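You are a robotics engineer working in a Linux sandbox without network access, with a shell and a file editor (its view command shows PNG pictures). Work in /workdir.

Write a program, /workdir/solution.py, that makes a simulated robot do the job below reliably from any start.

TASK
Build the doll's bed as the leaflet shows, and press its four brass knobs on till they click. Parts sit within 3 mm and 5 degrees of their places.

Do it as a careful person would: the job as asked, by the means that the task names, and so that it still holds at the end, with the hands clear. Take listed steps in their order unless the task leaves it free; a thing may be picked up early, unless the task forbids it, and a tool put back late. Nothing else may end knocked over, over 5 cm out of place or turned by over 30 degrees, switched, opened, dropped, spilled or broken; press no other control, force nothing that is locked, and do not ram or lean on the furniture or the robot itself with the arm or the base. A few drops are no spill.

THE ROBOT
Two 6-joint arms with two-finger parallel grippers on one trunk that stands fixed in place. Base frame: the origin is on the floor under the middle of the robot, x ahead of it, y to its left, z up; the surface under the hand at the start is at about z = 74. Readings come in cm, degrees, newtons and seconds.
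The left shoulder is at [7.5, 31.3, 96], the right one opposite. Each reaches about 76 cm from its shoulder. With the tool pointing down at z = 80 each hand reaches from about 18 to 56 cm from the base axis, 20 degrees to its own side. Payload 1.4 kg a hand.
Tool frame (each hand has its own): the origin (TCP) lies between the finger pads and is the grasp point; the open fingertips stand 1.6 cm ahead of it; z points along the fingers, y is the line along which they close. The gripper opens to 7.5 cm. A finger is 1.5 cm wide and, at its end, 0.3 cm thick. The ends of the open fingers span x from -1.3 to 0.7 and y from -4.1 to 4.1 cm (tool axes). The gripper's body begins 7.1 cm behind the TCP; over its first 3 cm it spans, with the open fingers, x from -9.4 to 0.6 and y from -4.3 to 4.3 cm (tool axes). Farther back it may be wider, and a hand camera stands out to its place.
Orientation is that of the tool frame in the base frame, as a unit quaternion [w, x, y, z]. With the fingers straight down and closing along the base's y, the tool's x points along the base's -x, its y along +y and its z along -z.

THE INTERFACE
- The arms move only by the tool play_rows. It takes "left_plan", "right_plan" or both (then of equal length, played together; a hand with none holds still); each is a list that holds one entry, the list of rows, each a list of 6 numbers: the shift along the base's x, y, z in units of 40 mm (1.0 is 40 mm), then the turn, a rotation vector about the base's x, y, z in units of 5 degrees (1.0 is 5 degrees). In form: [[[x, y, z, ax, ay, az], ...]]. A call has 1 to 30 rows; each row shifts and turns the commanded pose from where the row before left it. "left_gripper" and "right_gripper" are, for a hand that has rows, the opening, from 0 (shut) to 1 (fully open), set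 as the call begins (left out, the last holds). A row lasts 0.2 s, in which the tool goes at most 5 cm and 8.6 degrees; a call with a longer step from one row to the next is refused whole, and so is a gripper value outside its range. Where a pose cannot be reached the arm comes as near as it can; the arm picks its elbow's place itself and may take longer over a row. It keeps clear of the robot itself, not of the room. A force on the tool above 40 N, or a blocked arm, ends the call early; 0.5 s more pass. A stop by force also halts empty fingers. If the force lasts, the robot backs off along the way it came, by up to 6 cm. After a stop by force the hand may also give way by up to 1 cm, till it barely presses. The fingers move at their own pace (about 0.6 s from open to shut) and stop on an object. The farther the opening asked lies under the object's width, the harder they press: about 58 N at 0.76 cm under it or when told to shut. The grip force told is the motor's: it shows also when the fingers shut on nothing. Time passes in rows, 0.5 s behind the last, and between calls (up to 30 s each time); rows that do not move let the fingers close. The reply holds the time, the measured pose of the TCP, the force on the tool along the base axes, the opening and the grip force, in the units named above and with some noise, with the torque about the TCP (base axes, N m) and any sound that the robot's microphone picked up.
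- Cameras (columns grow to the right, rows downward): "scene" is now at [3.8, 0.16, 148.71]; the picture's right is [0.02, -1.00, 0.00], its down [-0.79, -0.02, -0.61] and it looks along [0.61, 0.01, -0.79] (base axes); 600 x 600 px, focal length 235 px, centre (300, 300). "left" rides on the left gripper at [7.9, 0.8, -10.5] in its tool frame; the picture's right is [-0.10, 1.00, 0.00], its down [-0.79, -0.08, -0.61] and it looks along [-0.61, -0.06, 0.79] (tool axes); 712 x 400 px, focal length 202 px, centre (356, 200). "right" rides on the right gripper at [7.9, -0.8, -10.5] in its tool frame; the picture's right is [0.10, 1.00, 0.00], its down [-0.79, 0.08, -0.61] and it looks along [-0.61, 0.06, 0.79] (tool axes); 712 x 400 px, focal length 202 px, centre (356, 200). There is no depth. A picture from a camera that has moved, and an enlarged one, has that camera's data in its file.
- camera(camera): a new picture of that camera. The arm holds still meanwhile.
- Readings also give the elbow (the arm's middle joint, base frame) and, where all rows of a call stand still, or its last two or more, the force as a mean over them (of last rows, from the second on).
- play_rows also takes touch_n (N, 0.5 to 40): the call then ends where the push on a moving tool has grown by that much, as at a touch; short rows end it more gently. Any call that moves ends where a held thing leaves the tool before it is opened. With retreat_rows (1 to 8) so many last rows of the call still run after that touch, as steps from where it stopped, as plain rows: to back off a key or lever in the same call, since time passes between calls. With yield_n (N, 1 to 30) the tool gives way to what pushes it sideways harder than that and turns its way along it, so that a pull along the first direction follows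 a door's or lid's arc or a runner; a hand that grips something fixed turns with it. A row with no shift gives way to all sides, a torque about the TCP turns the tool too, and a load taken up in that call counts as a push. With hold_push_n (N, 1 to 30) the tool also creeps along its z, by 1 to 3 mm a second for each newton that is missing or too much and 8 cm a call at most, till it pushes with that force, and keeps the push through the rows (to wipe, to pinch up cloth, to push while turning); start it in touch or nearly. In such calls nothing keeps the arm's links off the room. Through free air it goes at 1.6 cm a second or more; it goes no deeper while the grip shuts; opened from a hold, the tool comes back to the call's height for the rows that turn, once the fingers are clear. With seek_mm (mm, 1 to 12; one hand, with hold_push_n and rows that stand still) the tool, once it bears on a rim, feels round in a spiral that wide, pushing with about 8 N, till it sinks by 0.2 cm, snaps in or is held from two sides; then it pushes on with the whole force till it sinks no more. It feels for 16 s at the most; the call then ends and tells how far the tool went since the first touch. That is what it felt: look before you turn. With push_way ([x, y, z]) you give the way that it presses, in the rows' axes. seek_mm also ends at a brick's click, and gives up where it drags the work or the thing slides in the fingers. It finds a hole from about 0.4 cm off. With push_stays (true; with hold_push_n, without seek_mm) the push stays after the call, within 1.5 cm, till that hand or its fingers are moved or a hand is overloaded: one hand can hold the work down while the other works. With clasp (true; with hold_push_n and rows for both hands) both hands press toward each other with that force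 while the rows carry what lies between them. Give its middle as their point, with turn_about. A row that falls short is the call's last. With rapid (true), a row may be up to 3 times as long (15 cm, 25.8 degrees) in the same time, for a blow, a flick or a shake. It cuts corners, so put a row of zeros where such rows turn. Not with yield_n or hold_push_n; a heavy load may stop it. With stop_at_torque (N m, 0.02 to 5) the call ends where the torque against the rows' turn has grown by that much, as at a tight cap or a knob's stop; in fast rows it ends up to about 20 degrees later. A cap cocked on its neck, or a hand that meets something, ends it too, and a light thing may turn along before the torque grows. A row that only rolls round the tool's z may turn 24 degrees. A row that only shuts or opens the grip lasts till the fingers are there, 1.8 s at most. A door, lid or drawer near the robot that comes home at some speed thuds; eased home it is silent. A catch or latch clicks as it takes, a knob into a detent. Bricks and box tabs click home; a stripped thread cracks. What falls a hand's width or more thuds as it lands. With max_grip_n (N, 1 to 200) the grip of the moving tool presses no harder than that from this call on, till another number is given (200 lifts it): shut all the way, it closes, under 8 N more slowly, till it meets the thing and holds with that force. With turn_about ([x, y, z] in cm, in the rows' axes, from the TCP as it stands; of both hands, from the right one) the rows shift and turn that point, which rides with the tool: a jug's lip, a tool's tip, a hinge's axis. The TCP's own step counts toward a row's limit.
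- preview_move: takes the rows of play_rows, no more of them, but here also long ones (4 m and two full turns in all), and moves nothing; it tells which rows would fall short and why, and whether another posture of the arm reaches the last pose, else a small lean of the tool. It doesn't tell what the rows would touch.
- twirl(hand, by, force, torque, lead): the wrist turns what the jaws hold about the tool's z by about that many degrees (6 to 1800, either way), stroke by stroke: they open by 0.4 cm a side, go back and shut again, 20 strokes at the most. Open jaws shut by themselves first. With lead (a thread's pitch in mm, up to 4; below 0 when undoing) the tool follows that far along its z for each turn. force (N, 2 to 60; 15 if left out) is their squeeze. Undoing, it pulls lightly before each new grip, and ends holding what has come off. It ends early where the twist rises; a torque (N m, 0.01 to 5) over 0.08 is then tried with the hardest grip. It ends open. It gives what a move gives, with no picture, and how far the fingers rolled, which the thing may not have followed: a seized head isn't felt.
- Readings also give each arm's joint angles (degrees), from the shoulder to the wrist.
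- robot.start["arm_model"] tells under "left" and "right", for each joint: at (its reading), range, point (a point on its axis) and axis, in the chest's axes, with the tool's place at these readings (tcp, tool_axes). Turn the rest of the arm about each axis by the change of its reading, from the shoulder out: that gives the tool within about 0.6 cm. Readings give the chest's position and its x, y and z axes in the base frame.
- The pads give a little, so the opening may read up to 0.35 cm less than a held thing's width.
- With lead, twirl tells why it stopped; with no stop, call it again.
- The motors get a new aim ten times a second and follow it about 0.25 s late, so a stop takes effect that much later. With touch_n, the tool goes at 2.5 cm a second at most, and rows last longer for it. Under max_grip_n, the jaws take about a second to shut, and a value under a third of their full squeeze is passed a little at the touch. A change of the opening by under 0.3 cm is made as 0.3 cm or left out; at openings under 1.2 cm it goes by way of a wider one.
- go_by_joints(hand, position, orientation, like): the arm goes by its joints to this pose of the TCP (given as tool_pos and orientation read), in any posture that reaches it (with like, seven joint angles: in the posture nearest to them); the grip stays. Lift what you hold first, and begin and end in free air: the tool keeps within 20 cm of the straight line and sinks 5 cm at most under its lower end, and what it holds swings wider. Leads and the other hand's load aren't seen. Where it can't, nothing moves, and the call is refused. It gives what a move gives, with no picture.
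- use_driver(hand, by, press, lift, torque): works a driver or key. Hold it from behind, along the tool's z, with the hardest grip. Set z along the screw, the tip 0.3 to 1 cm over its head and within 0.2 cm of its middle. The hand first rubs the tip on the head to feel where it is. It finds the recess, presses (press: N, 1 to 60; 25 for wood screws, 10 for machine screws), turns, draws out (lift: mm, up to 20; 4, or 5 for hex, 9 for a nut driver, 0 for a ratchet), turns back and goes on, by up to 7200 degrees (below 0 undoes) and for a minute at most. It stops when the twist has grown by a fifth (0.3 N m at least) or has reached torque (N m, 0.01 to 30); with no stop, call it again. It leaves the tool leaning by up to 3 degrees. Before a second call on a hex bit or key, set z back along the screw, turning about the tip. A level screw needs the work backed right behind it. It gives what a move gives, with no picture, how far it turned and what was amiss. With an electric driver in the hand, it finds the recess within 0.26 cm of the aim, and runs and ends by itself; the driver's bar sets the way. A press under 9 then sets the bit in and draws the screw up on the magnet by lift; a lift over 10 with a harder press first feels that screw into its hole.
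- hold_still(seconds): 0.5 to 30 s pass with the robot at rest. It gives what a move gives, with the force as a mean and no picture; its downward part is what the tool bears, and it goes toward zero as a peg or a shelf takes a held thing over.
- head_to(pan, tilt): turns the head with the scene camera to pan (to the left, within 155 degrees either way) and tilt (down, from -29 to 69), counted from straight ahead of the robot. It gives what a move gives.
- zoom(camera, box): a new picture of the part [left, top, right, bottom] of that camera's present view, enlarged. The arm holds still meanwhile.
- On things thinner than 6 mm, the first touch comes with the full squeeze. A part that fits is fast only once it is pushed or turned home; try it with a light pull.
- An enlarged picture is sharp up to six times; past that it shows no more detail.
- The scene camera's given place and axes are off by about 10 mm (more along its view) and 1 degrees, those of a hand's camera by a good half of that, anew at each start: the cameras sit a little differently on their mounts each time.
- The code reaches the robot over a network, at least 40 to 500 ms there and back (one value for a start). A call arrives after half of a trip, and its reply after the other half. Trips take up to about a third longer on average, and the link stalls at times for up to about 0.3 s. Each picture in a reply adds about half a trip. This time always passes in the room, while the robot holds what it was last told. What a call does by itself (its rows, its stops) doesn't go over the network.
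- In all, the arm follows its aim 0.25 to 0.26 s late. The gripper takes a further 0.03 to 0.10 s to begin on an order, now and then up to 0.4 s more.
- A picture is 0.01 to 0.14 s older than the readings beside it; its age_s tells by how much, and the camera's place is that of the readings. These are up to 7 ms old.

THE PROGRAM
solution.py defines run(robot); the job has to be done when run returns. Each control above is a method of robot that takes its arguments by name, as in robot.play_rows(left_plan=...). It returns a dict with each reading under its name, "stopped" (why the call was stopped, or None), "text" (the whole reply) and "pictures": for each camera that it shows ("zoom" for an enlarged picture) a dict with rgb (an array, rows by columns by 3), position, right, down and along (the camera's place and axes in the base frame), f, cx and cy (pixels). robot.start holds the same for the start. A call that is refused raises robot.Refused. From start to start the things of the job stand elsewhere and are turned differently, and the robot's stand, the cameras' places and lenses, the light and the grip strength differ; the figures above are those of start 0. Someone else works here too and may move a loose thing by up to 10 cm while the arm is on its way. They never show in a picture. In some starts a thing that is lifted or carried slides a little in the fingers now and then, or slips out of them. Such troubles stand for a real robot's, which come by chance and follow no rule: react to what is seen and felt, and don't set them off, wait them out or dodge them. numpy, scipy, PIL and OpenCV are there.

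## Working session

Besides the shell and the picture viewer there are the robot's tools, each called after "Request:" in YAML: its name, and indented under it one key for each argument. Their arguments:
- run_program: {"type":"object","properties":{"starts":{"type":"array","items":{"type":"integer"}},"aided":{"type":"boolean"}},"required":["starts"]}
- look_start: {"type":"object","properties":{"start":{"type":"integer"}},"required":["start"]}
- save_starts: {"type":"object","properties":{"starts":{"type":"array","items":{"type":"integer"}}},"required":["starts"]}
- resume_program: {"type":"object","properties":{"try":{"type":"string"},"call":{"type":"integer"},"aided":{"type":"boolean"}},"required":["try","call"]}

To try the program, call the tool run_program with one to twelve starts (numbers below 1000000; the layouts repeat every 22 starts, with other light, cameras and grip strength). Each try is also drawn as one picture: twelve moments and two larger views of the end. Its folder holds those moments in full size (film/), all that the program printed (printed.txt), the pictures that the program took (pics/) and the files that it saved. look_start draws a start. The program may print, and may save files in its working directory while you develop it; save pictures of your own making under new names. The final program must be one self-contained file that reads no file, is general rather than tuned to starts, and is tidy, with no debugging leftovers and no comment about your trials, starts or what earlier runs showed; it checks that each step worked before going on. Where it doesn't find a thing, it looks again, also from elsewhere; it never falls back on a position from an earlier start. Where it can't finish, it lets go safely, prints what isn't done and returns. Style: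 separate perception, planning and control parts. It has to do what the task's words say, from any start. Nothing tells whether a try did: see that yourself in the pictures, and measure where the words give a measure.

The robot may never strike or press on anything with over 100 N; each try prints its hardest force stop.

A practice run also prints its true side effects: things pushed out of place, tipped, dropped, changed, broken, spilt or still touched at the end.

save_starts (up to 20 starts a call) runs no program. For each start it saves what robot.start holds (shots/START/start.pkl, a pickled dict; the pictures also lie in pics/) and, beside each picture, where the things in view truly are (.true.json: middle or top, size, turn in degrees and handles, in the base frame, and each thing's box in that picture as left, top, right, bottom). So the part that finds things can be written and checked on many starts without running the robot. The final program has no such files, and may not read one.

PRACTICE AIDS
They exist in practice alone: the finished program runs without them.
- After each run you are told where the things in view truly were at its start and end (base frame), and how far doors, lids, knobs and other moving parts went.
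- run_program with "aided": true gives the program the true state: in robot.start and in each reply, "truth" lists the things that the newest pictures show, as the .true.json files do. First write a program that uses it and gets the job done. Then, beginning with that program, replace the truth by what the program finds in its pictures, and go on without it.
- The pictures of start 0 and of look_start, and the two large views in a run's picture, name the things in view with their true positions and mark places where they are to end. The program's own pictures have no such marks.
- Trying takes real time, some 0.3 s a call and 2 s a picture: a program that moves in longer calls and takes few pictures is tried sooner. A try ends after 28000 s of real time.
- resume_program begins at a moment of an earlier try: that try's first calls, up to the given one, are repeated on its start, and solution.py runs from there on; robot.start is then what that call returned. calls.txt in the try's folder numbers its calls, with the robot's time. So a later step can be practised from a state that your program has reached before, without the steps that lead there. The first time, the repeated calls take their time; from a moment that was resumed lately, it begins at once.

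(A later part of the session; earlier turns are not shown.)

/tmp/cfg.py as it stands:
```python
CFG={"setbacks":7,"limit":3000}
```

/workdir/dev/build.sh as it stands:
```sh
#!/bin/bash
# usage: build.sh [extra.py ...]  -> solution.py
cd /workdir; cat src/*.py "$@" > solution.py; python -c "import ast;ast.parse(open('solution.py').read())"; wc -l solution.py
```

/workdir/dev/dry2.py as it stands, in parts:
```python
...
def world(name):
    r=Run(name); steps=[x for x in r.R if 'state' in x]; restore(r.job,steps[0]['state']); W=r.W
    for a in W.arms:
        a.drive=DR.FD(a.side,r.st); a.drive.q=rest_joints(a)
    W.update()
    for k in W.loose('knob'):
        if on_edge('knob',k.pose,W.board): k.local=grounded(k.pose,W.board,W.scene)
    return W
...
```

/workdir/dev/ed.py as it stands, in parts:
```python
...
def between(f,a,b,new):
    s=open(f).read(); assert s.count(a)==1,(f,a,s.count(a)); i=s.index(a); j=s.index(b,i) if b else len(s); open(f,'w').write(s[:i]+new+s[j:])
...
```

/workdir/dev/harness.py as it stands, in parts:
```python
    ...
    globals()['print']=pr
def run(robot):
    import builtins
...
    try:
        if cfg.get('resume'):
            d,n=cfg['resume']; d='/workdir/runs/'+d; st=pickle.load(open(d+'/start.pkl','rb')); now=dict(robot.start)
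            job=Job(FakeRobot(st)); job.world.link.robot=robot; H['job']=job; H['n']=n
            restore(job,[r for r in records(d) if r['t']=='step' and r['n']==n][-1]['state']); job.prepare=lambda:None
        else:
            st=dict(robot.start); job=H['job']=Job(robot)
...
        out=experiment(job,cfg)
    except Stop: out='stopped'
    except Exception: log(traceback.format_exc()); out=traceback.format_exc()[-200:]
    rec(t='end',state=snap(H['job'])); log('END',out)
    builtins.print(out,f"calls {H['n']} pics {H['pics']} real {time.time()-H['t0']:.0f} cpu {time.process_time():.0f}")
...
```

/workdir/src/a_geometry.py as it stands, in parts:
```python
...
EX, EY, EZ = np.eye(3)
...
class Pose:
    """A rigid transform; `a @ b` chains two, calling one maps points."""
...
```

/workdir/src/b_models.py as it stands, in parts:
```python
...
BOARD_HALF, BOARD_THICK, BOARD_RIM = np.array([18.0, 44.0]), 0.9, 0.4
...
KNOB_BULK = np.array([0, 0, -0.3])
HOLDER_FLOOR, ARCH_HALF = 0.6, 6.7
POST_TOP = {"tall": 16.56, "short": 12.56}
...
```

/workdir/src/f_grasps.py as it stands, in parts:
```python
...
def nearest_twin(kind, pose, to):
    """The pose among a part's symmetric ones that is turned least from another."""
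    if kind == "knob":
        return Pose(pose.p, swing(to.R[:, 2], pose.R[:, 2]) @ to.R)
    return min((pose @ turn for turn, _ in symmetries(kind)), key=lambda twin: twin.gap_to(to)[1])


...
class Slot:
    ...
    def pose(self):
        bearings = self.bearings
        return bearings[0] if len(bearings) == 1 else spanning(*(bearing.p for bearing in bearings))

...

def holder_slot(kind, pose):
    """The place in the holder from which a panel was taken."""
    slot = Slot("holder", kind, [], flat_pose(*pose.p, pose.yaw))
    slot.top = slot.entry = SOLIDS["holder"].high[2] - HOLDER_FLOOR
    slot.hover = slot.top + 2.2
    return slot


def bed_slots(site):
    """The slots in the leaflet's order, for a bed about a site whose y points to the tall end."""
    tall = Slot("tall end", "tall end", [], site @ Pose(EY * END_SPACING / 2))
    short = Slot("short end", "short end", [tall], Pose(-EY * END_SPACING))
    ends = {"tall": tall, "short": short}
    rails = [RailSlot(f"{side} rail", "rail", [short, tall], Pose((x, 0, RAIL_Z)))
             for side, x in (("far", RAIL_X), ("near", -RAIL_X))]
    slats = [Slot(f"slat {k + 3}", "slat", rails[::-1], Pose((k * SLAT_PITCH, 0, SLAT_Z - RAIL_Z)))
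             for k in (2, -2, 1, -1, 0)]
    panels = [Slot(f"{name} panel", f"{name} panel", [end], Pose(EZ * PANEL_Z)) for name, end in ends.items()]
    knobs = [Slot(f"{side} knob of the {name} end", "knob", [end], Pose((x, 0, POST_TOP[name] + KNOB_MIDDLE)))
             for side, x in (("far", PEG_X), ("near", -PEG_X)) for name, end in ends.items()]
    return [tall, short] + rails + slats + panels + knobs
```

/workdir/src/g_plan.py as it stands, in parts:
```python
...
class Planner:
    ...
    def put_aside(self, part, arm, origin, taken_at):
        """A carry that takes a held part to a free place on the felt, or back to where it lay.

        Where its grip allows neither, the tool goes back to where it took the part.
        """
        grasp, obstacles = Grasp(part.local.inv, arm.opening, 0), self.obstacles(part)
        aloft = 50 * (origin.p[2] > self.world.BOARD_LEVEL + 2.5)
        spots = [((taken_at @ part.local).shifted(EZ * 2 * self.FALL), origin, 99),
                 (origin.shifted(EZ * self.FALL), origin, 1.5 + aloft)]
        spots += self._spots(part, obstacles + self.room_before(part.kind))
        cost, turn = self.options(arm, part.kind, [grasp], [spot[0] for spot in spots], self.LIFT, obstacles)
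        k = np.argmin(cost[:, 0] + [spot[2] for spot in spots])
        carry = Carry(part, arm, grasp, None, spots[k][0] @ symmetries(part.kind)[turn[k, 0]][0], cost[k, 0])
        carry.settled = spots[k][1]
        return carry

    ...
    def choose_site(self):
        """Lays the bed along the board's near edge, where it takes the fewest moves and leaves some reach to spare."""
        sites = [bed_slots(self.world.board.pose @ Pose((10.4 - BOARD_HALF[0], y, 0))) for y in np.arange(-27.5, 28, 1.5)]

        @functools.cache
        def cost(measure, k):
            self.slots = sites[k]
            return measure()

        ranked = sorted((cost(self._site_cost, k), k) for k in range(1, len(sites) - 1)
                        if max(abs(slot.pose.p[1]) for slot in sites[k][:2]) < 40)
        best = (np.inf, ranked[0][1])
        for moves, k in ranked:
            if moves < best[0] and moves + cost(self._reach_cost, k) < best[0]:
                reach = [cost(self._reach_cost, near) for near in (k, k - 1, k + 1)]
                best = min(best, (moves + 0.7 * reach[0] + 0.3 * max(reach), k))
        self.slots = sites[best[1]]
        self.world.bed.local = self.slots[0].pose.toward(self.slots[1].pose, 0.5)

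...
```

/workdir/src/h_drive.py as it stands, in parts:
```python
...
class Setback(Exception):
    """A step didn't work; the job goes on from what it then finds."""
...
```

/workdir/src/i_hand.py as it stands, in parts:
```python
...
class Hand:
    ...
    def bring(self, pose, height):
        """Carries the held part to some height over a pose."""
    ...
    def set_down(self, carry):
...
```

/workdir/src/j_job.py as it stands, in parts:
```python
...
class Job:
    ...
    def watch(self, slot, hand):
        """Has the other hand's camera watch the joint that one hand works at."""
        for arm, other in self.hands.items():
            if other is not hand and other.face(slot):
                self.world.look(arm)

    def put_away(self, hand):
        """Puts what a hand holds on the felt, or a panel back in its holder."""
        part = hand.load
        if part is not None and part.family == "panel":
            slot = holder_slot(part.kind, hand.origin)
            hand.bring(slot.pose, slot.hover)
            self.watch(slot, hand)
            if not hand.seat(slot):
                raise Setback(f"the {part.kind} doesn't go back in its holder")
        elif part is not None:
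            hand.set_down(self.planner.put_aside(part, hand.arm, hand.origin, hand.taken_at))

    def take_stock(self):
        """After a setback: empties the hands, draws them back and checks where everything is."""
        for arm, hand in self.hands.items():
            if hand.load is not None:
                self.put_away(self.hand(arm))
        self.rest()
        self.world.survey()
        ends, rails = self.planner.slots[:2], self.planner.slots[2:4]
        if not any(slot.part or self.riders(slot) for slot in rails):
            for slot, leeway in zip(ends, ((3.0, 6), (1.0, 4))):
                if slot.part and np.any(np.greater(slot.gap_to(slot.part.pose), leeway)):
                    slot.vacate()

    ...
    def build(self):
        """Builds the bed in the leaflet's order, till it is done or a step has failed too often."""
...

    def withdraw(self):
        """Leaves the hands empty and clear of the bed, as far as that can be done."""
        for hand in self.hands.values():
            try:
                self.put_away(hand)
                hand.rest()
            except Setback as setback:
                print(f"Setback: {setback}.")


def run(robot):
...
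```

```bash
cd /workdir; cat > /tmp/e4.py <<'EOF'
import sys; sys.path.insert(0,'dev'); from ed import *
between(G,'def holder_slot(kind, pose):','def bed_slots','''class HolderSlot(Slot):
    """The place in the holder from which a panel was taken."""

    def __init__(self, kind, holder, origin):
        taken = holder.pose.inv @ origin
        seat = Pose((0, np.sign(taken.p[1]) * HOLDER_SLOT_Y, HOLDER_FLOOR))
        super().__init__("holder", kind, [], nearest_twin(kind, seat, taken))
        self.holder = holder
        self.top = self.entry = holder.solid.high[2] - HOLDER_FLOOR
        self.hover = self.top + 2.2

    @property
    def bearings(self):
        return [self.holder.pose @ self.offset]


''')
sub(M,'HOLDER_FLOOR, ARCH_HALF = 0.6, 6.7','HOLDER_FLOOR, HOLDER_SLOT_Y, ARCH_HALF = 0.6, 2.5, 6.7')
between(J,'    def put_away(self, hand):','    def take_stock','''    def put_down(self, hand):
        """Puts what a hand holds on the felt."""
        if hand.load is not None:
            hand.set_down(self.planner.put_aside(hand.load, hand.arm, hand.origin, hand.taken_at))

    def put_away(self, hand):
        """Empties a hand; a panel, which couldn't be taken off the felt again, goes back in its holder."""
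        part = hand.load
        if part is not None and part.family == "panel" and self.world.holder:
            slot = HolderSlot(part.kind, self.world.holder, hand.origin)
            hand.bring(slot.pose, slot.hover)
            self.watch(slot, hand)
            if not hand.seat(slot):
                raise Setback(f"the {part.kind} doesn't go back in its holder")
        self.put_down(hand)

''')
between(J,'    def withdraw(self):','def run(robot)','''    def withdraw(self):
        """Leaves the hands empty and clear of the bed, as far as that can be done."""
        for step, hand in itertools.product((self.put_away, self.put_down, Hand.rest), self.hands.values()):
            try:
                step(hand)
            except Exception as trouble:  # the next step may still work
                print(f"Setback: {trouble}.")


''')
sub(P,"aloft = 50 * (origin.p[2] > self.world.BOARD_LEVEL + 2.5)",'aloft = 50 * (origin.p[2] > self.world.BOARD_LEVEL + 2.5 or part.family == "panel")')
sub(P,'''        sites = [bed_slots(self.world.board.pose @ Pose((10.4 - BOARD_HALF[0], y, 0))) for y in np.arange(-27.5, 28, 1.5)]
''','''        edge = self.world.board.pose @ Pose(EX * (10.4 - BOARD_HALF[0]))
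        sites = [bed_slots(edge @ Pose(EY * y)) for y in np.arange(-27.5, 28, 1.5)]
''')
EOF
python /tmp/e4.py; grep -rn "holder_slot\|flat_on_pads\|put_away" dev/*.py src/*.py | grep -v "^src" ; cat dev/b.sh; cat dev/harness.py | head -120; cat dev/svy.py | head -60
```

```text
dev/pan2.py:11:    flat=flat_on_pads(got); res=[]
dev/pan4.py:14:        part.local=flat_on_pads(got).turned(rot(EX,ax)@rot(EZ,az),np.array([0,0,0.5]))
#!/bin/bash
cd /workdir; echo "CFG=$(cat dev/cfg.json)" > /tmp/cfg.py; dev/build.sh dev/state.py /tmp/cfg.py dev/harness.py "$@"

class Stop(BaseException): pass
H=dict(n=0,pics=0,depth=0,t0=time.time(),limit=1e9,job=None,fits=0)
def log(*a):
    j=H['job']; t=j.world.link.readings['time'] if j else 0
    H['log'].write(f"{H['n']:4d} {t:6.1f} "+' '*H['depth']+' '.join(f'{x:.2f}' if isinstance(x,float) else str(x) for x in a)+'\n'); H['log'].flush()
def rec(**k): pickle.dump(dict(n=H['n'],**k),H['rec']); H['rec'].flush()
def fp(p): return f'({p.p[0]:.2f},{p.p[1]:.2f},{p.p[2]:.2f} y{p.yaw:.1f} t{p.tilt:.1f})'
def hook(cls,name,before=None,after=None):
    old=getattr(cls,name)
    def new(self,*a,**k):
        c=before(self,*a,**k) if before else None
        H['depth']+=1
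        try: r=old(self,*a,**k)
        finally: H['depth']-=1
        if after: after(self,c,r,*a,**k)
        return r
    setattr(cls,name,new)
def install():
    np.set_printoptions(precision=2,suppress=True,linewidth=250)
    H['log']=open('log.txt','w'); H['rec']=open('rec.pkl','wb')
    def call_b(s,name,**k):
        if s.readings['time']>H['limit']: raise Stop()
    def call_a(s,c,r,name,**k):
        H['n']+=1
        odd=[l for l in r['text'].split('\n') if not l.startswith(('time','left_','right_','chest','head pan','left joints','right joints','stops so far')) and l.strip()]
        if name in('camera','zoom'):
            for p in r['pictures'].values(): p['rgb']=np.ascontiguousarray(p['rgb']); H.setdefault('ids',{})[id(p['rgb'])]=(H['pics'],{q:v for q,v in p.items() if q!='rgb'}); H['pics']+=1
            odd=[l for l in odd if 'ound' in l or 'hear' in l]
        if odd or r['stopped']: log('!!',name,r['stopped'],' | '.join(odd)[:300])
    hook(Link,'call',call_b,call_a)
    def fol_a(s,c,r,path,*a,**k):
        rec(t='move',side=s.side,q0=c[0],lead=c[1],goal=path[-1],prev=path[-3:],rows=len(path),q=s.q,F=s.reading('contact_force'),T=s.reading('wrist_torque'))
        log('mv',s.side[0],len(path),'d',path[-1]-c[0],'e',s.q-path[-1])
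    hook(Drive,'follow',lambda s,*a,**k:(s.q,dict(zip((1,-1),s.leads(a[0][-1])))),fol_a)
    hook(Drive,'grip',None,lambda s,c,r,o:log('grip',float(o),'->',s.reading('width')))
    def tag(f):
        W=H['job'].world
        return 'bed' if f is W.bed else W.parts.index(f) if f in W.parts else None
    def vtag(v):
        W=H['job'].world; cams={id(W.scene):'scene',**{id(a.camera):a.side for a in W.arms}}
        return (cams[id(v.camera)],*H['ids'].get(id(v.rgb),(None,None)))
    def fit_b(s,views,suspects=None):
        s.update(); return snap(H['job']),{f:f.pose for f in [*(suspects or {}),*[a.tool for a in s.arms if any(v.camera is a.camera for v in views)]]},{tag(f):b for f,b in (suspects or {}).items()},list(s.parts),time.process_time(),{f:f.local for f in suspects or {}}
    def fit_a(s,c,r,views,suspects=None):
        rec(t='fit',k=H['fits'],before=c[0],after=snap(H['job']),views=[vtag(v) for v in views],arm=vtag(views[0])[0],suspects=c[2]); 
        o=f"FIT#{H['fits']} v{len(views)} q{r.quality():.2f}"; H['fits']+=1
        for f,p in c[1].items():
            g=c[5][f].gap_to(f.local) if f in c[5] else p.gap_to(f.pose)
            o+=f" | {getattr(f,'kind','bed' if f is s.bed else 'tool')} {g[0]:.2f},{g[1]:.1f}"+(f" q{r.quality(f):.2f}/{r.seen(f)} {fp(f.pose)}" if f.solid else '')
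        poor=[f'{p.kind}{fp(p.pose)}q{r.quality(p):.2f}/{r.seen(p)}' for p in s.parts if r.seen(p)>=10 and r.quality(p)<.4]; S=H['job'].planner.slots
        if s.bed in (suspects or {}) and S[0].part: o+=' | T'+fp(S[0].part.pose)+(f' S{S[1].pose.inv(S[1].part.pose.p)[:2]} {wrap(S[1].part.pose.yaw-S[0].part.pose.yaw,180):.1f}' if S[1].part else '')
        log(o,('POOR '+str(poor)) if poor else '',f'{time.process_time()-c[4]:.1f}s')
    hook(World,'forget',lambda s,p:log('FORGET',p.kind,fp(p.pose)))
    hook(World,'survey',lambda s:log('SURVEY'))
    hook(Planner,'lookout',None,lambda s,c,r,*a:log('lookout',r))
    def play_a(s,c,r,aims,opening=None,**k):
        if H.get('pressing') is not None: log('newtons',k.get('hold_push_n',0)); log('bear lead',s.aim-s.q,'dq',s.q-H['pressing'],'F',s.reading('contact_force'),r)
    hook(Drive,'play',None,play_a)
    def bd_a(s,*a): log('bear lead',s.aim-s.q,'dq',s.q-H['pressing'],'F',s.reading('contact_force')); H.update(pressing=None)
    hook(Drive,'bear_down',lambda s,*a:H.update(pressing=s.q),bd_a)
    hook(World,'fit',fit_b,fit_a)
    def truth(kind=None):
        T=H['job'].world.link.readings.get('truth') or []; T=T['things'] if isinstance(T,dict) else T
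        return T
    def near_truth(part):
        if part is None: return ''
        T=[t for t in truth() if part.family in t['name']]
        if not T: return ''
        t=min(T,key=lambda t:norm(np.array(t['centre'])-part.middle)); return f"T{t['centre']} y{t['yaw']} t{t['tilt']} d{np.array(t['centre'])-part.middle}"
    H['near_truth']=near_truth
    def insp_a(s,c,r,part,arm):
        g=c.gap_to(nearest_twin(part.kind,part.pose,c)); log('inspect',r,part.kind,fp(part.pose),f'moved {g[0]:.2f},{g[1]:.0f}',near_truth(part)); rec(t='inspect',after=snap(H['job']),pics=H['pics'])
    hook(World,'inspect',lambda s,part,arm:part.pose,insp_a)
    hook(World,'confirm',None,lambda s,c,r,part,slot,arm:log('CONFIRM',r,slot.name,fp(part.pose),'slot',fp(slot.pose),near_truth(part),*([slot._offsets(part.pose).ravel()]+[near_truth(u.part) for u in slot.supports] if part.kind=='rail' else [])))
    hook(World,'find_missing',lambda s,*a,**k:list(s.parts),lambda s,c,r,*a,**k:len(c)!=len(s.parts) and log('found',[p.kind+fp(p.pose) for p in s.parts if p not in c]))
    hook(Hand,'steer',lambda s,b,g,k,above=0.,**kw:log('steer',s._miss(b,g,k,above)[1].round(1)),lambda s,c,r,b,g,k,above=0.,**kw:r and log('steered',r,s._miss(b,g,k,above)[1].round(1)))
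    def study_a(s,c,r,slot):
        p=s.load; G=[s._gate(slot)]; log('study off',*[((joint_points(p.kind,p.pose)-joint_points(p.kind,g))@g.R).ravel() for g in G],near_truth(p),*[near_truth(u.part) for u in slot.supports])
    hook(Hand,'_study',None,study_a)
    hook(Hand,'_enter',None,lambda s,c,r,*a:log('ENTER',r))
    hook(RailSlot,'shunt',None,lambda s,c,r,p,h:log('SLIDE',tuple(map(int,h)),r,s._offsets(p).ravel()))
    hook(Hand,'shunt',lambda s,c,slot:log('SHUNT',c.arm.side,f'lean {np.degrees(np.arccos(-c.pick.R[2,2])):.0f}'))
    hook(Hand,'_dip',None,lambda s,c,r,b,l:log('dip',float(b.pose.p[2]-l)))
    hook(World,'slippage',None,lambda s,c,r,p,f:r and log('GRIP',p.kind,float(r)))
    hook(Planner,'choose_site',None,lambda s,c,r:log('SITE',fp(s.world.bed.pose)))
    hook(Hand,'_drag',lambda s,d:s.arm.tool.pose,lambda s,c,r,d:log('DRAG',d,s.arm.tool.pose.p-c.p))
    hook(Drive,'anchor',lambda s,q:s.q,lambda s,c,r,q:log('anchor',s.side[0],s.q-c))
    hook(Hand,'_roomiest',None,lambda s,c,r,*a:log('room',float(r[0]),float(r[1])))
    for n in('fill','shunt','square','press','take_stock'): hook(Job,n,lambda s,*a,n=n:(rec(t='step',state=snap(s)),log('----',n,*[x.name for x in a])))
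    def stage_b(s,slot):
        if s.stage>=H.get('stage',99): raise Stop()
    hook(Job,'fill',stage_b)
    hook(Job,'move',lambda s,c,slot:log('MOVE',c.part.kind,fp(c.part.pose),'->',slot.name if c.settled is None else 'park',fp(c.release),c.arm.side,f'cost {c.cost:.1f} rough {c.grasp.rough} lean {np.degrees(np.arccos(-c.pick.R[2,2])):.0f}'))
    hook(Hand,'press',lambda s,c,e:log('PRESS',fp(c.part.pose),c.arm.side,f'lean {np.degrees(np.arccos(-c.pick.R[2,2])):.0f}'),lambda s,c,r,*a:log('PRESSED',s.world.link.clicks))
    hook(Hand,'square',lambda s,c,slot:log('SQUARE',c.part.kind,c.arm.side,float(skew(slot))))
    oi=Setback.__init__
    def init(s,*a): oi(s,*a); log('SETBACK',*a)
    Setback.__init__=init
    import sys
    def pr(*a):
        e=sys.exc_info()[1]
        if e is not None and not isinstance(e,Setback): log('EXC',traceback.format_exc())
    globals()['print']=pr
def run(robot):
    import builtins
    install(); cfg=CFG; H['limit']=cfg.get('limit',1e9); H['stage']=cfg.get('stage',99); out=''
    try:
        if cfg.get('resume'):
            d,n=cfg['resume']; d='/workdir/runs/'+d; st=pickle.load(open(d+'/start.pkl','rb')); now=dict(robot.start)
            job=Job(FakeRobot(st)); job.world.link.robot=robot; H['job']=job; H['n']=n
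            restore(job,[r for r in records(d) if r['t']=='step' and r['n']==n][-1]['state']); job.prepare=lambda:None
        else:
            st=dict(robot.start); job=H['job']=Job(robot)
        pickle.dump(st,open('start.pkl','wb')); log('cwd',os.getcwd())
        out=experiment(job,cfg)
    except Stop: out='stopped'
    except Exception: log(traceback.format_exc()); out=traceback.format_exc()[-200:]
    rec(t='end',state=snap(H['job'])); log('END',out)
    builtins.print(out,f"calls {H['n']} pics {H['pics']} real {time.time()-H['t0']:.0f} cpu {time.process_time():.0f}")
from surv import *
def setup(s):
    O=survey(s); cam=Frame(camera_pose(O['pics'][0])); V=[View(O['pics'][0],cam),mosaic(O['pics'],cam)]
    T=truth_list(s,O); b=[t for t in T if t['name']=='green felt board'][0]['centre']
    B=Frame(flat_pose(b[0],b[1],74.9,0),None,SOLIDS['board'])
    f=Fit(V[:1],[B],{cam:freedom(1.2,1.)}); f.search(); f.refine((4,3)); f=Fit(V[1:],[B],{cam:freedom(.4,.3)}); f.refine((10,6,3))
    return O,V,B,T
```

```bash
cd /workdir; grep -n -- "----" runs/046_start152/log.txt | sed -n 14,22p; echo '{"setbacks":7,"limit":1150,"stage":10,"resume":["046_start152",667]}' > dev/cfg.json; bash dev/b.sh; python -m pyflakes solution.py 2>/dev/null | head
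```

```text
499: 448  633.6  ---- fill tall panel
709: 667  834.3 ---- take_stock
822: 786  949.8 ---- take_stock
920: 890 1050.7 ---- take_stock
1039:1015 1175.0 ---- take_stock
1138:1120 1284.0 ---- take_stock
1267:1255 1421.7 ---- take_stock
1376:1370 1539.2 ---- take_stock
3457 solution.py
```

Request:
resume_program:
  try: "046_start152"
  call: 667

```text
start 152: the program ran to its end; ended at 1072 s after 144 calls; force stops 0; side effects: none; picture: runs/047_start152/film.png
truly, at the start (base frame, cm): short bed end middle [50.0, -21.5, 81.5], turned -90.0 degrees; side rail middle [47.5, 20.5, 76.4], turned 0.0 degrees; side rail middle [47.5, 25.2, 76.4], turned 0.0 degrees; bed slat middle [60.3, 29.6, 75.6], turned 171.0 degrees; bed slat middle [39.7, 36.0, 75.6], turned -90.0 degrees; bed slat middle [44.9, 36.0, 75.6], turned -90.0 degrees; bed slat middle [50.8, 41.1, 75.6], turned 98.0 degrees; bed slat middle [60.2, 39.8, 75.6], turned -134.0 degrees; tall heart panel middle [48.5, -36.0, 81.0], turned -90.0 degrees; short heart panel middle [48.5, -31.0, 78.5], turned -90.0 degrees; bed knob middle [37.5, -26.6, 76.0], turned 161.0 degrees; bed knob middle [49.3, -11.4, 76.0], turned -104.0 degrees; bed knob middle [39.3, -41.0, 76.0], turned 129.0 degrees; bed knob middle [45.3, -8.5, 76.0], turned 118.0 degrees; panel holder middle [48.5, -33.5, 76.3], turned -90.0 degrees
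truly, at the end (base frame, cm): short bed end middle [41.4, -16.7, 81.5], turned -90.0 degrees; side rail middle [35.6, -3.2, 80.9], turned -90.0 degrees; side rail middle [47.3, -3.2, 80.9], turned 90.0 degrees; bed slat middle [41.4, -8.0, 82.0], turned -180.0 degrees; bed slat middle [41.4, 6.4, 82.0], turned 180.0 degrees; bed slat middle [41.4, -12.8, 82.0], turned 180.0 degrees; bed slat middle [41.4, 1.6, 82.0], turned 0.0 degrees; bed slat middle [41.5, -3.2, 82.0], turned -180.0 degrees; tall heart panel middle [40.9, 10.5, 95.4], turned -90.0 degrees; short heart panel middle [48.5, -30.8, 78.5], turned -91.0 degrees; bed knob middle [37.4, -26.9, 76.0], turned -110.0 degrees; bed knob middle [33.1, -40.6, 76.0], turned 153.0 degrees; bed knob middle [39.4, -40.9, 76.0], turned 39.0 degrees; bed knob middle [34.0, -35.5, 76.0], turned 154.0 degrees
undone ["the tall panel isn't in", "the short panel isn't in"] calls 811 pics 107 real 1201 cpu 85
```

```bash
cd /workdir; grep -E "FIT|study off|dip|ENTER|SETBACK|MOVE|----|EXC|END|grip|inspect" runs/047_start152/log.txt | cut -c1-200 | sed 's/| tool.*| T(/T(/; s/  */ /g; s/ T(.*//' | head -90
```

```text
 667 834.3 ---- square short end
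 673 846.7 FIT#0 v3 q0.86 | bed 0.32,0.2
 673 846.7 SETBACK the fingers can't get about the short end
 673 846.7 ---- take_stock
 676 860.8 FIT#1 v1 q0.78 | tool 0.25,0.6 0.2s
 680 860.8 FIT#2 v4 q0.81 | bed 0.11,0.2 | tall panel 0.42,2.0 q0.23/430 (47.76,-36.43,80.14 y-1.7 t1.8)
 684 860.8 FIT#3 v4 q0.84 | bed 0.03,0.1 | tall panel 0.47,3.9 q0.29/315 (48.09,-36.19,80.40 y-0.2 t1.8)
 684 860.8 SETBACK the tall panel or its joint isn't where it should show
 689 870.1 FIT#4 v4 q0.82 | bed 0.03,0.1 | tall panel 0.28,6.3 q0.23/421 (48.17,-36.41,80.75 y-1.1 t4.4)
 689 870.1 ---- take_stock
 693 888.3 FIT#5 v1 q0.79 | tool 0.11,0.1 0.2s
 697 888.3 FIT#6 v4 q0.82 | bed 0.10,0.5 | tall panel 0.39,0.7 q0.26/427 (47.39,-36.52,80.31 y-1.8 t0.6)
 701 888.3 FIT#7 v4 q0.83 | bed 0.01,0.1 | tall panel 0.52,4.7 q0.29/319 (47.79,-36.17,80.34 y0.3 t4.5)
 701 888.3 SETBACK the tall panel or its joint isn't where it should show
 706 897.6 FIT#8 v4 q0.83 | bed 0.02,0.1 | tall panel 0.38,3.4 q0.21/300 (47.86,-36.55,81.28 y-1.9 t4.9)
 706 897.6 ---- take_stock
 710 915.8 FIT#9 v1 q0.79 | tool 0.10,0.1 0.2s
 714 915.8 FIT#10 v4 q0.81 | bed 0.11,0.4 | tall panel 0.38,4.9 q0.24/434 (47.31,-36.34,79.30 y-1.6 t4.4)
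 718 915.8 FIT#11 v4 q0.83 | bed 0.02,0.1 | tall panel 0.17,3.4 q0.28/337 (47.27,-36.26,79.17 y-1.1 t1.2)
 718 915.8 SETBACK the tall panel or its joint isn't where it should show
 723 925.5 FIT#12 v4 q0.84 | bed 0.02,0.1 | tall panel 0.30,1.9 q0.27/308 (47.96,-36.21,80.44 y-0.7 t0.1)
 723 925.5 ---- take_stock
 727 943.7 FIT#13 v1 q0.78 | tool 0.07,0.1 0.1s
 731 943.7 FIT#14 v4 q0.82 | bed 0.10,0.4 | tall panel 0.30,2.4 q0.26/414 (47.38,-36.30,80.26 y-1.6 t2.6)
 735 943.7 FIT#15 v4 q0.83 | bed 0.02,0.1 | tall panel 0.20,2.3 q0.27/307 (47.55,-36.32,80.41 y-2.1 t1.0)
 735 943.7 SETBACK the tall panel or its joint isn't where it should show
 740 953.0 FIT#16 v4 q0.82 | bed 0.02,0.1 | tall panel 0.26,1.1 q0.21/421 (47.78,-36.30,80.85 y-1.7 t0.6)
 740 953.0 ---- take_stock
 744 971.1 FIT#17 v1 q0.78 | tool 0.06,0.1 0.2s
 748 971.1 FIT#18 v4 q0.81 | bed 0.10,0.4 | tall panel 0.33,1.7 q0.23/441 (47.66,-35.83,79.60 y-2.1 t1.7)
 752 971.1 FIT#19 v4 q0.83 | bed 0.02,0.1 | tall panel 0.50,4.3 q0.28/353 (48.02,-36.11,79.36 y-0.2 t2.2)
 752 971.1 SETBACK the tall panel or its joint isn't where it should show
 757 980.4 FIT#20 v4 q0.83 | bed 0.01,0.1 | tall panel 0.46,2.1 q0.28/311 (48.00,-36.17,80.52 y-0.8 t2.1)
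 757 980.4 ---- take_stock
 761 998.8 FIT#21 v1 q0.79 | tool 0.09,0.1 0.2s
 765 998.8 FIT#22 v4 q0.81 | bed 0.11,0.4 | tall panel 0.25,1.1 q0.26/426 (47.63,-36.29,80.05 y-1.6 t1.0)
 769 998.8 FIT#23 v4 q0.84 | bed 0.02,0.1 | tall panel 0.56,1.3 q0.28/315 (47.92,-36.24,80.55 y-1.1 t0.6)
 769 998.8 SETBACK the tall panel or its joint isn't where it should show
 774 1007.8 FIT#24 v4 q0.84 | bed 0.01,0.1 | tall panel 0.87,1.8 q0.27/304 (47.88,-36.30,80.50 y-1.7 t1.2)
 774 1007.8 ---- take_stock
 778 1025.9 FIT#25 v1 q0.79 | tool 0.02,0.1 0.1s
 782 1025.9 FIT#26 v4 q0.81 | bed 0.08,0.4 | tall panel 0.35,5.4 q0.24/445 (46.94,-36.09,79.49 y-3.9 t5.3)
 786 1025.9 FIT#27 v4 q0.81 | bed 0.01,0.1 | tall panel 0.62,7.4 q0.28/445 (47.48,-36.28,79.22 y-1.5 t2.3)
 786 1025.9 SETBACK the tall panel or its joint isn't where it should show
 791 1035.1 FIT#28 v4 q0.83 | bed 0.03,0.1 | tall panel 0.45,2.4 q0.25/308 (47.70,-36.13,80.68 y-0.8 t0.4)
 794 1041.3 FIT#29 v1 q0.79 | tool 0.06,0.1 0.2s
 799 1042.5 FIT#30 v4 q0.81 | bed 0.08,0.4 | tall panel 0.44,5.7 q0.18/447 (47.02,-36.26,79.49 y-4.5 t5.0)
 803 1042.5 FIT#31 v4 q0.81 | bed 0.01,0.1 | tall panel 0.20,3.6 q0.26/446 (46.85,-36.26,79.43 y-1.0 t5.3)
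 803 1042.5 SETBACK the tall panel or its joint isn't where it should show
 808 1051.4 FIT#32 v4 q0.84 | bed 0.01,0.1 | tall panel 0.67,4.4 q0.25/302 (47.62,-36.16,80.72 y-1.0 t1.9)
 808 1051.4 SETBACK no way is clear
 811 1071.5 END undone ["the tall panel isn't in", "the short panel isn't in"]
```

```bash
cd /workdir; grep -n "def experiment" -A14 dev/harness.py
```

```text
121:def experiment(job,cfg):
122-    Job.SETBACKS=cfg.get('setbacks',Job.SETBACKS)
123-    job.build(); job.withdraw(); return f'undone {job.undone()[:2]}'
```

```bash
cd /workdir; python - <<'EOF'
import sys; sys.path.insert(0,'dev'); from ed import *
sub('dev/harness.py',"    job.build(); job.withdraw();","    if any(h.load is not None for h in job.hands.values()): job.take_stock()\n    job.build(); job.withdraw();")
EOF
bash dev/b.sh
```

```text
3458 solution.py
```

Request:
resume_program:
  try: "046_start152"
  call: 667

```text
start 152: the program ran to its end; ended at 955 s after 84 calls; force stops 0; side effects: none; picture: runs/048_start152/film.png
truly, at the start (base frame, cm): short bed end middle [50.0, -21.5, 81.5], turned -90.0 degrees; side rail middle [47.5, 20.5, 76.4], turned 0.0 degrees; side rail middle [47.5, 25.2, 76.4], turned 0.0 degrees; bed slat middle [60.3, 29.6, 75.6], turned 171.0 degrees; bed slat middle [39.7, 36.0, 75.6], turned -90.0 degrees; bed slat middle [44.9, 36.0, 75.6], turned -90.0 degrees; bed slat middle [50.8, 41.1, 75.6], turned 98.0 degrees; bed slat middle [60.2, 39.8, 75.6], turned -134.0 degrees; tall heart panel middle [48.5, -36.0, 81.0], turned -90.0 degrees; short heart panel middle [48.5, -31.0, 78.5], turned -90.0 degrees; bed knob middle [37.5, -26.6, 76.0], turned 161.0 degrees; bed knob middle [49.3, -11.4, 76.0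], turned -104.0 degrees; bed knob middle [39.3, -41.0, 76.0], turned 129.0 degrees; bed knob middle [45.3, -8.5, 76.0], turned 118.0 degrees; panel holder middle [48.5, -33.5, 76.3], turned -90.0 degrees
truly, at the end (base frame, cm): short bed end middle [41.4, -16.7, 81.5], turned -90.0 degrees; side rail middle [35.6, -3.2, 80.9], turned -90.0 degrees; side rail middle [47.3, -3.2, 80.9], turned 90.0 degrees; bed slat middle [41.4, -8.0, 82.0], turned -180.0 degrees; bed slat middle [41.4, 6.4, 82.0], turned 180.0 degrees; bed slat middle [41.4, -12.8, 82.0], turned 180.0 degrees; bed slat middle [41.4, 1.6, 82.0], turned 0.0 degrees; bed slat middle [41.5, -3.2, 82.0], turned -180.0 degrees; tall heart panel middle [41.5, 10.3, 87.9], turned -90.0 degrees; short heart panel middle [48.5, -30.8, 78.5], turned -91.0 degrees; tall bed end middle [41.5, 10.3, 83.5], turned -90.0 degrees; green felt board middle [49.0, 0.0, 74.4], turned -90.0 degrees
stopped calls 751 pics 47 real 208 cpu 33
```

```bash
cd /workdir; grep -E "FIT|study off|dip|ENTER|SETBACK|MOVE|----|EXC|END|grip|inspect|CONFIRM" runs/048_start152/log.txt | cut -c1-200 | sed 's/| tool.*| T(/T(/; s/  */ /g; s/ T(.*//' | head -70
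```

```text
 667 834.3 ---- take_stock
 671 851.2 FIT#0 v1 q0.74 | tool 0.19,0.5 0.2s
 675 851.2 FIT#1 v4 q0.88 | bed 0.04,0.2 | tall panel 0.29,1.7 q0.91/417 (46.38,-35.76,79.64 y-3.2 t1.6)
 675 851.2 study off [-1.06 0.21 1.76 -1.05 0.67 2.12] 
 680 857.0 FIT#2 v4 q0.88 | bed 0.01,0.1 | tall panel 0.01,0.1 q0.91/410 (46.98,-36.27,78.23 y-1.9 t1.2)
 680 857.0 study off [-0.44 -0.1 0.37 -0.44 -0.01 0.69] 
 690 868.4 FIT#3 v4 q0.88 | bed 0.03,0.1 | tall panel 0.04,0.2 q0.89/413 (47.66,-36.21,78.15 y-1.5 t0.2)
 690 868.4 study off [0.23 0.02 0.45 0.23 0.03 0.45] 
 695 873.5 FIT#4 v4 q0.88 | bed 0.03,0.1 | tall panel 0.01,0.0 q0.91/407 (47.67,-36.26,78.17 y-1.4 t0.0)
 695 873.5 study off [ 0.2 -0.09 0.47 0.2 0.01 0.47] 
 696 878.8 dip -0.03
 700 878.8 FIT#5 v4 q0.88 | bed 0.01,0.1 | tall panel 0.02,0.2 q0.90/396 (47.25,-36.21,77.22 y-1.5 t1.2)
 700 878.8 study off [-0.21 -0.02 -0.65 -0.21 0.03 -0.31] 
 700 878.8 ENTER True
 702 885.1 grip 3.38 -> 3.43
 709 897.9 FIT#6 v1 q0.89 | bed 0.09,0.1 |
 709 897.9 ---- fill tall panel
 709 897.9 MOVE tall panel (46.90,-36.29,75.50 y-1.2 t0.0) -> tall panel (41.05,9.89,82.35 y-0.8 t0.0) right cost 1.6 rough False lean 52
 711 903.6 FIT#7 v1 q0.86 | tool 0.08,0.3 0.1s
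 711 903.6 inspect True tall panel (46.84,-36.22,75.50 y-1.2 t0.0) moved 0.09,0 
 713 907.5 grip 0.00 -> 0.53
 718 919.1 FIT#8 v1 q0.77 | tool 0.20,0.2 0.2s
 722 919.1 FIT#9 v4 q0.87 | bed 0.04,0.1 | tall panel 0.20,1.2 q0.88/432 (40.83,9.87,95.62 y-1.2 t0.5)
 722 919.1 study off [-0.25 0.01 4.15 -0.25 0.14 4.17] 
 727 924.7 FIT#10 v4 q0.87 | bed 0.01,0.0 | tall panel 0.01,0.1 q0.88/446 (40.74,9.52,91.83 y-0.5 t1.1)
 727 924.7 study off [-0.33 -0.23 0.27 -0.33 -0.26 0.46] 
 737 935.8 FIT#11 v4 q0.87 | bed 0.08,0.1 | tall panel 0.02,0.2 q0.88/443 (41.14,9.82,91.91 y-0.4 t0.5)
 737 935.8 study off [0.07 0.05 0.45 0.07 0.01 0.46] 
 738 940.9 dip 0.06
 742 940.9 FIT#12 v4 q0.87 | bed 0.08,0.2 | tall panel 0.02,0.1 q0.88/439 (41.10,9.75,91.07 y-0.5 t1.5)
 742 940.9 study off [ 0.04 -0.03 -0.46 0.04 -0.05 -0.32] 
 742 940.9 ENTER True
 746 952.0 grip 3.38 -> 3.43
 751 954.0 FIT#13 v4 q0.87 | bed 0.05,0.2 | tall panel 0.07,0.2 q0.89/383 (41.04,9.81,82.41 y-0.8 t0.2)
 751 954.0 CONFIRM True tall panel (41.04,9.81,82.41 y-0.8 t0.2) slot (41.07,9.81,82.35 y-0.7 t0.0) 
 751 954.0 END stopped
```

```bash
cd /workdir && cat dev/cfg.json && echo '{"setbacks":7,"limit":3000}' > dev/cfg.json && cp -r src bak/src_049 && bash dev/b.sh && wc -l src/*.py solution.py && ls runs | tail -5 && cat dev/b.sh dev/build.sh
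```

```text
{"setbacks":7,"limit":1150,"stage":10,"resume":["046_start152",667]}
3458 solution.py
   265 src/a_geometry.py
   117 src/b_models.py
   222 src/b_robot.py
   341 src/c_fit.py
   326 src/d_find.py
   341 src/e_world.py
   299 src/f_grasps.py
   480 src/g_plan.py
   198 src/h_drive.py
   430 src/i_hand.py
   273 src/j_job.py
  3458 solution.py
  6750 total
046_start160
046_start161
046_start164
047_start152
048_start152
#!/bin/bash
cd /workdir; echo "CFG=$(cat dev/cfg.json)" > /tmp/cfg.py; dev/build.sh dev/state.py /tmp/cfg.py dev/harness.py "$@"
#!/bin/bash
# usage: build.sh [extra.py ...]  -> solution.py
cd /workdir; cat src/*.py "$@" > solution.py; python -c "import ast;ast.parse(open('solution.py').read())"; wc -l solution.py
```

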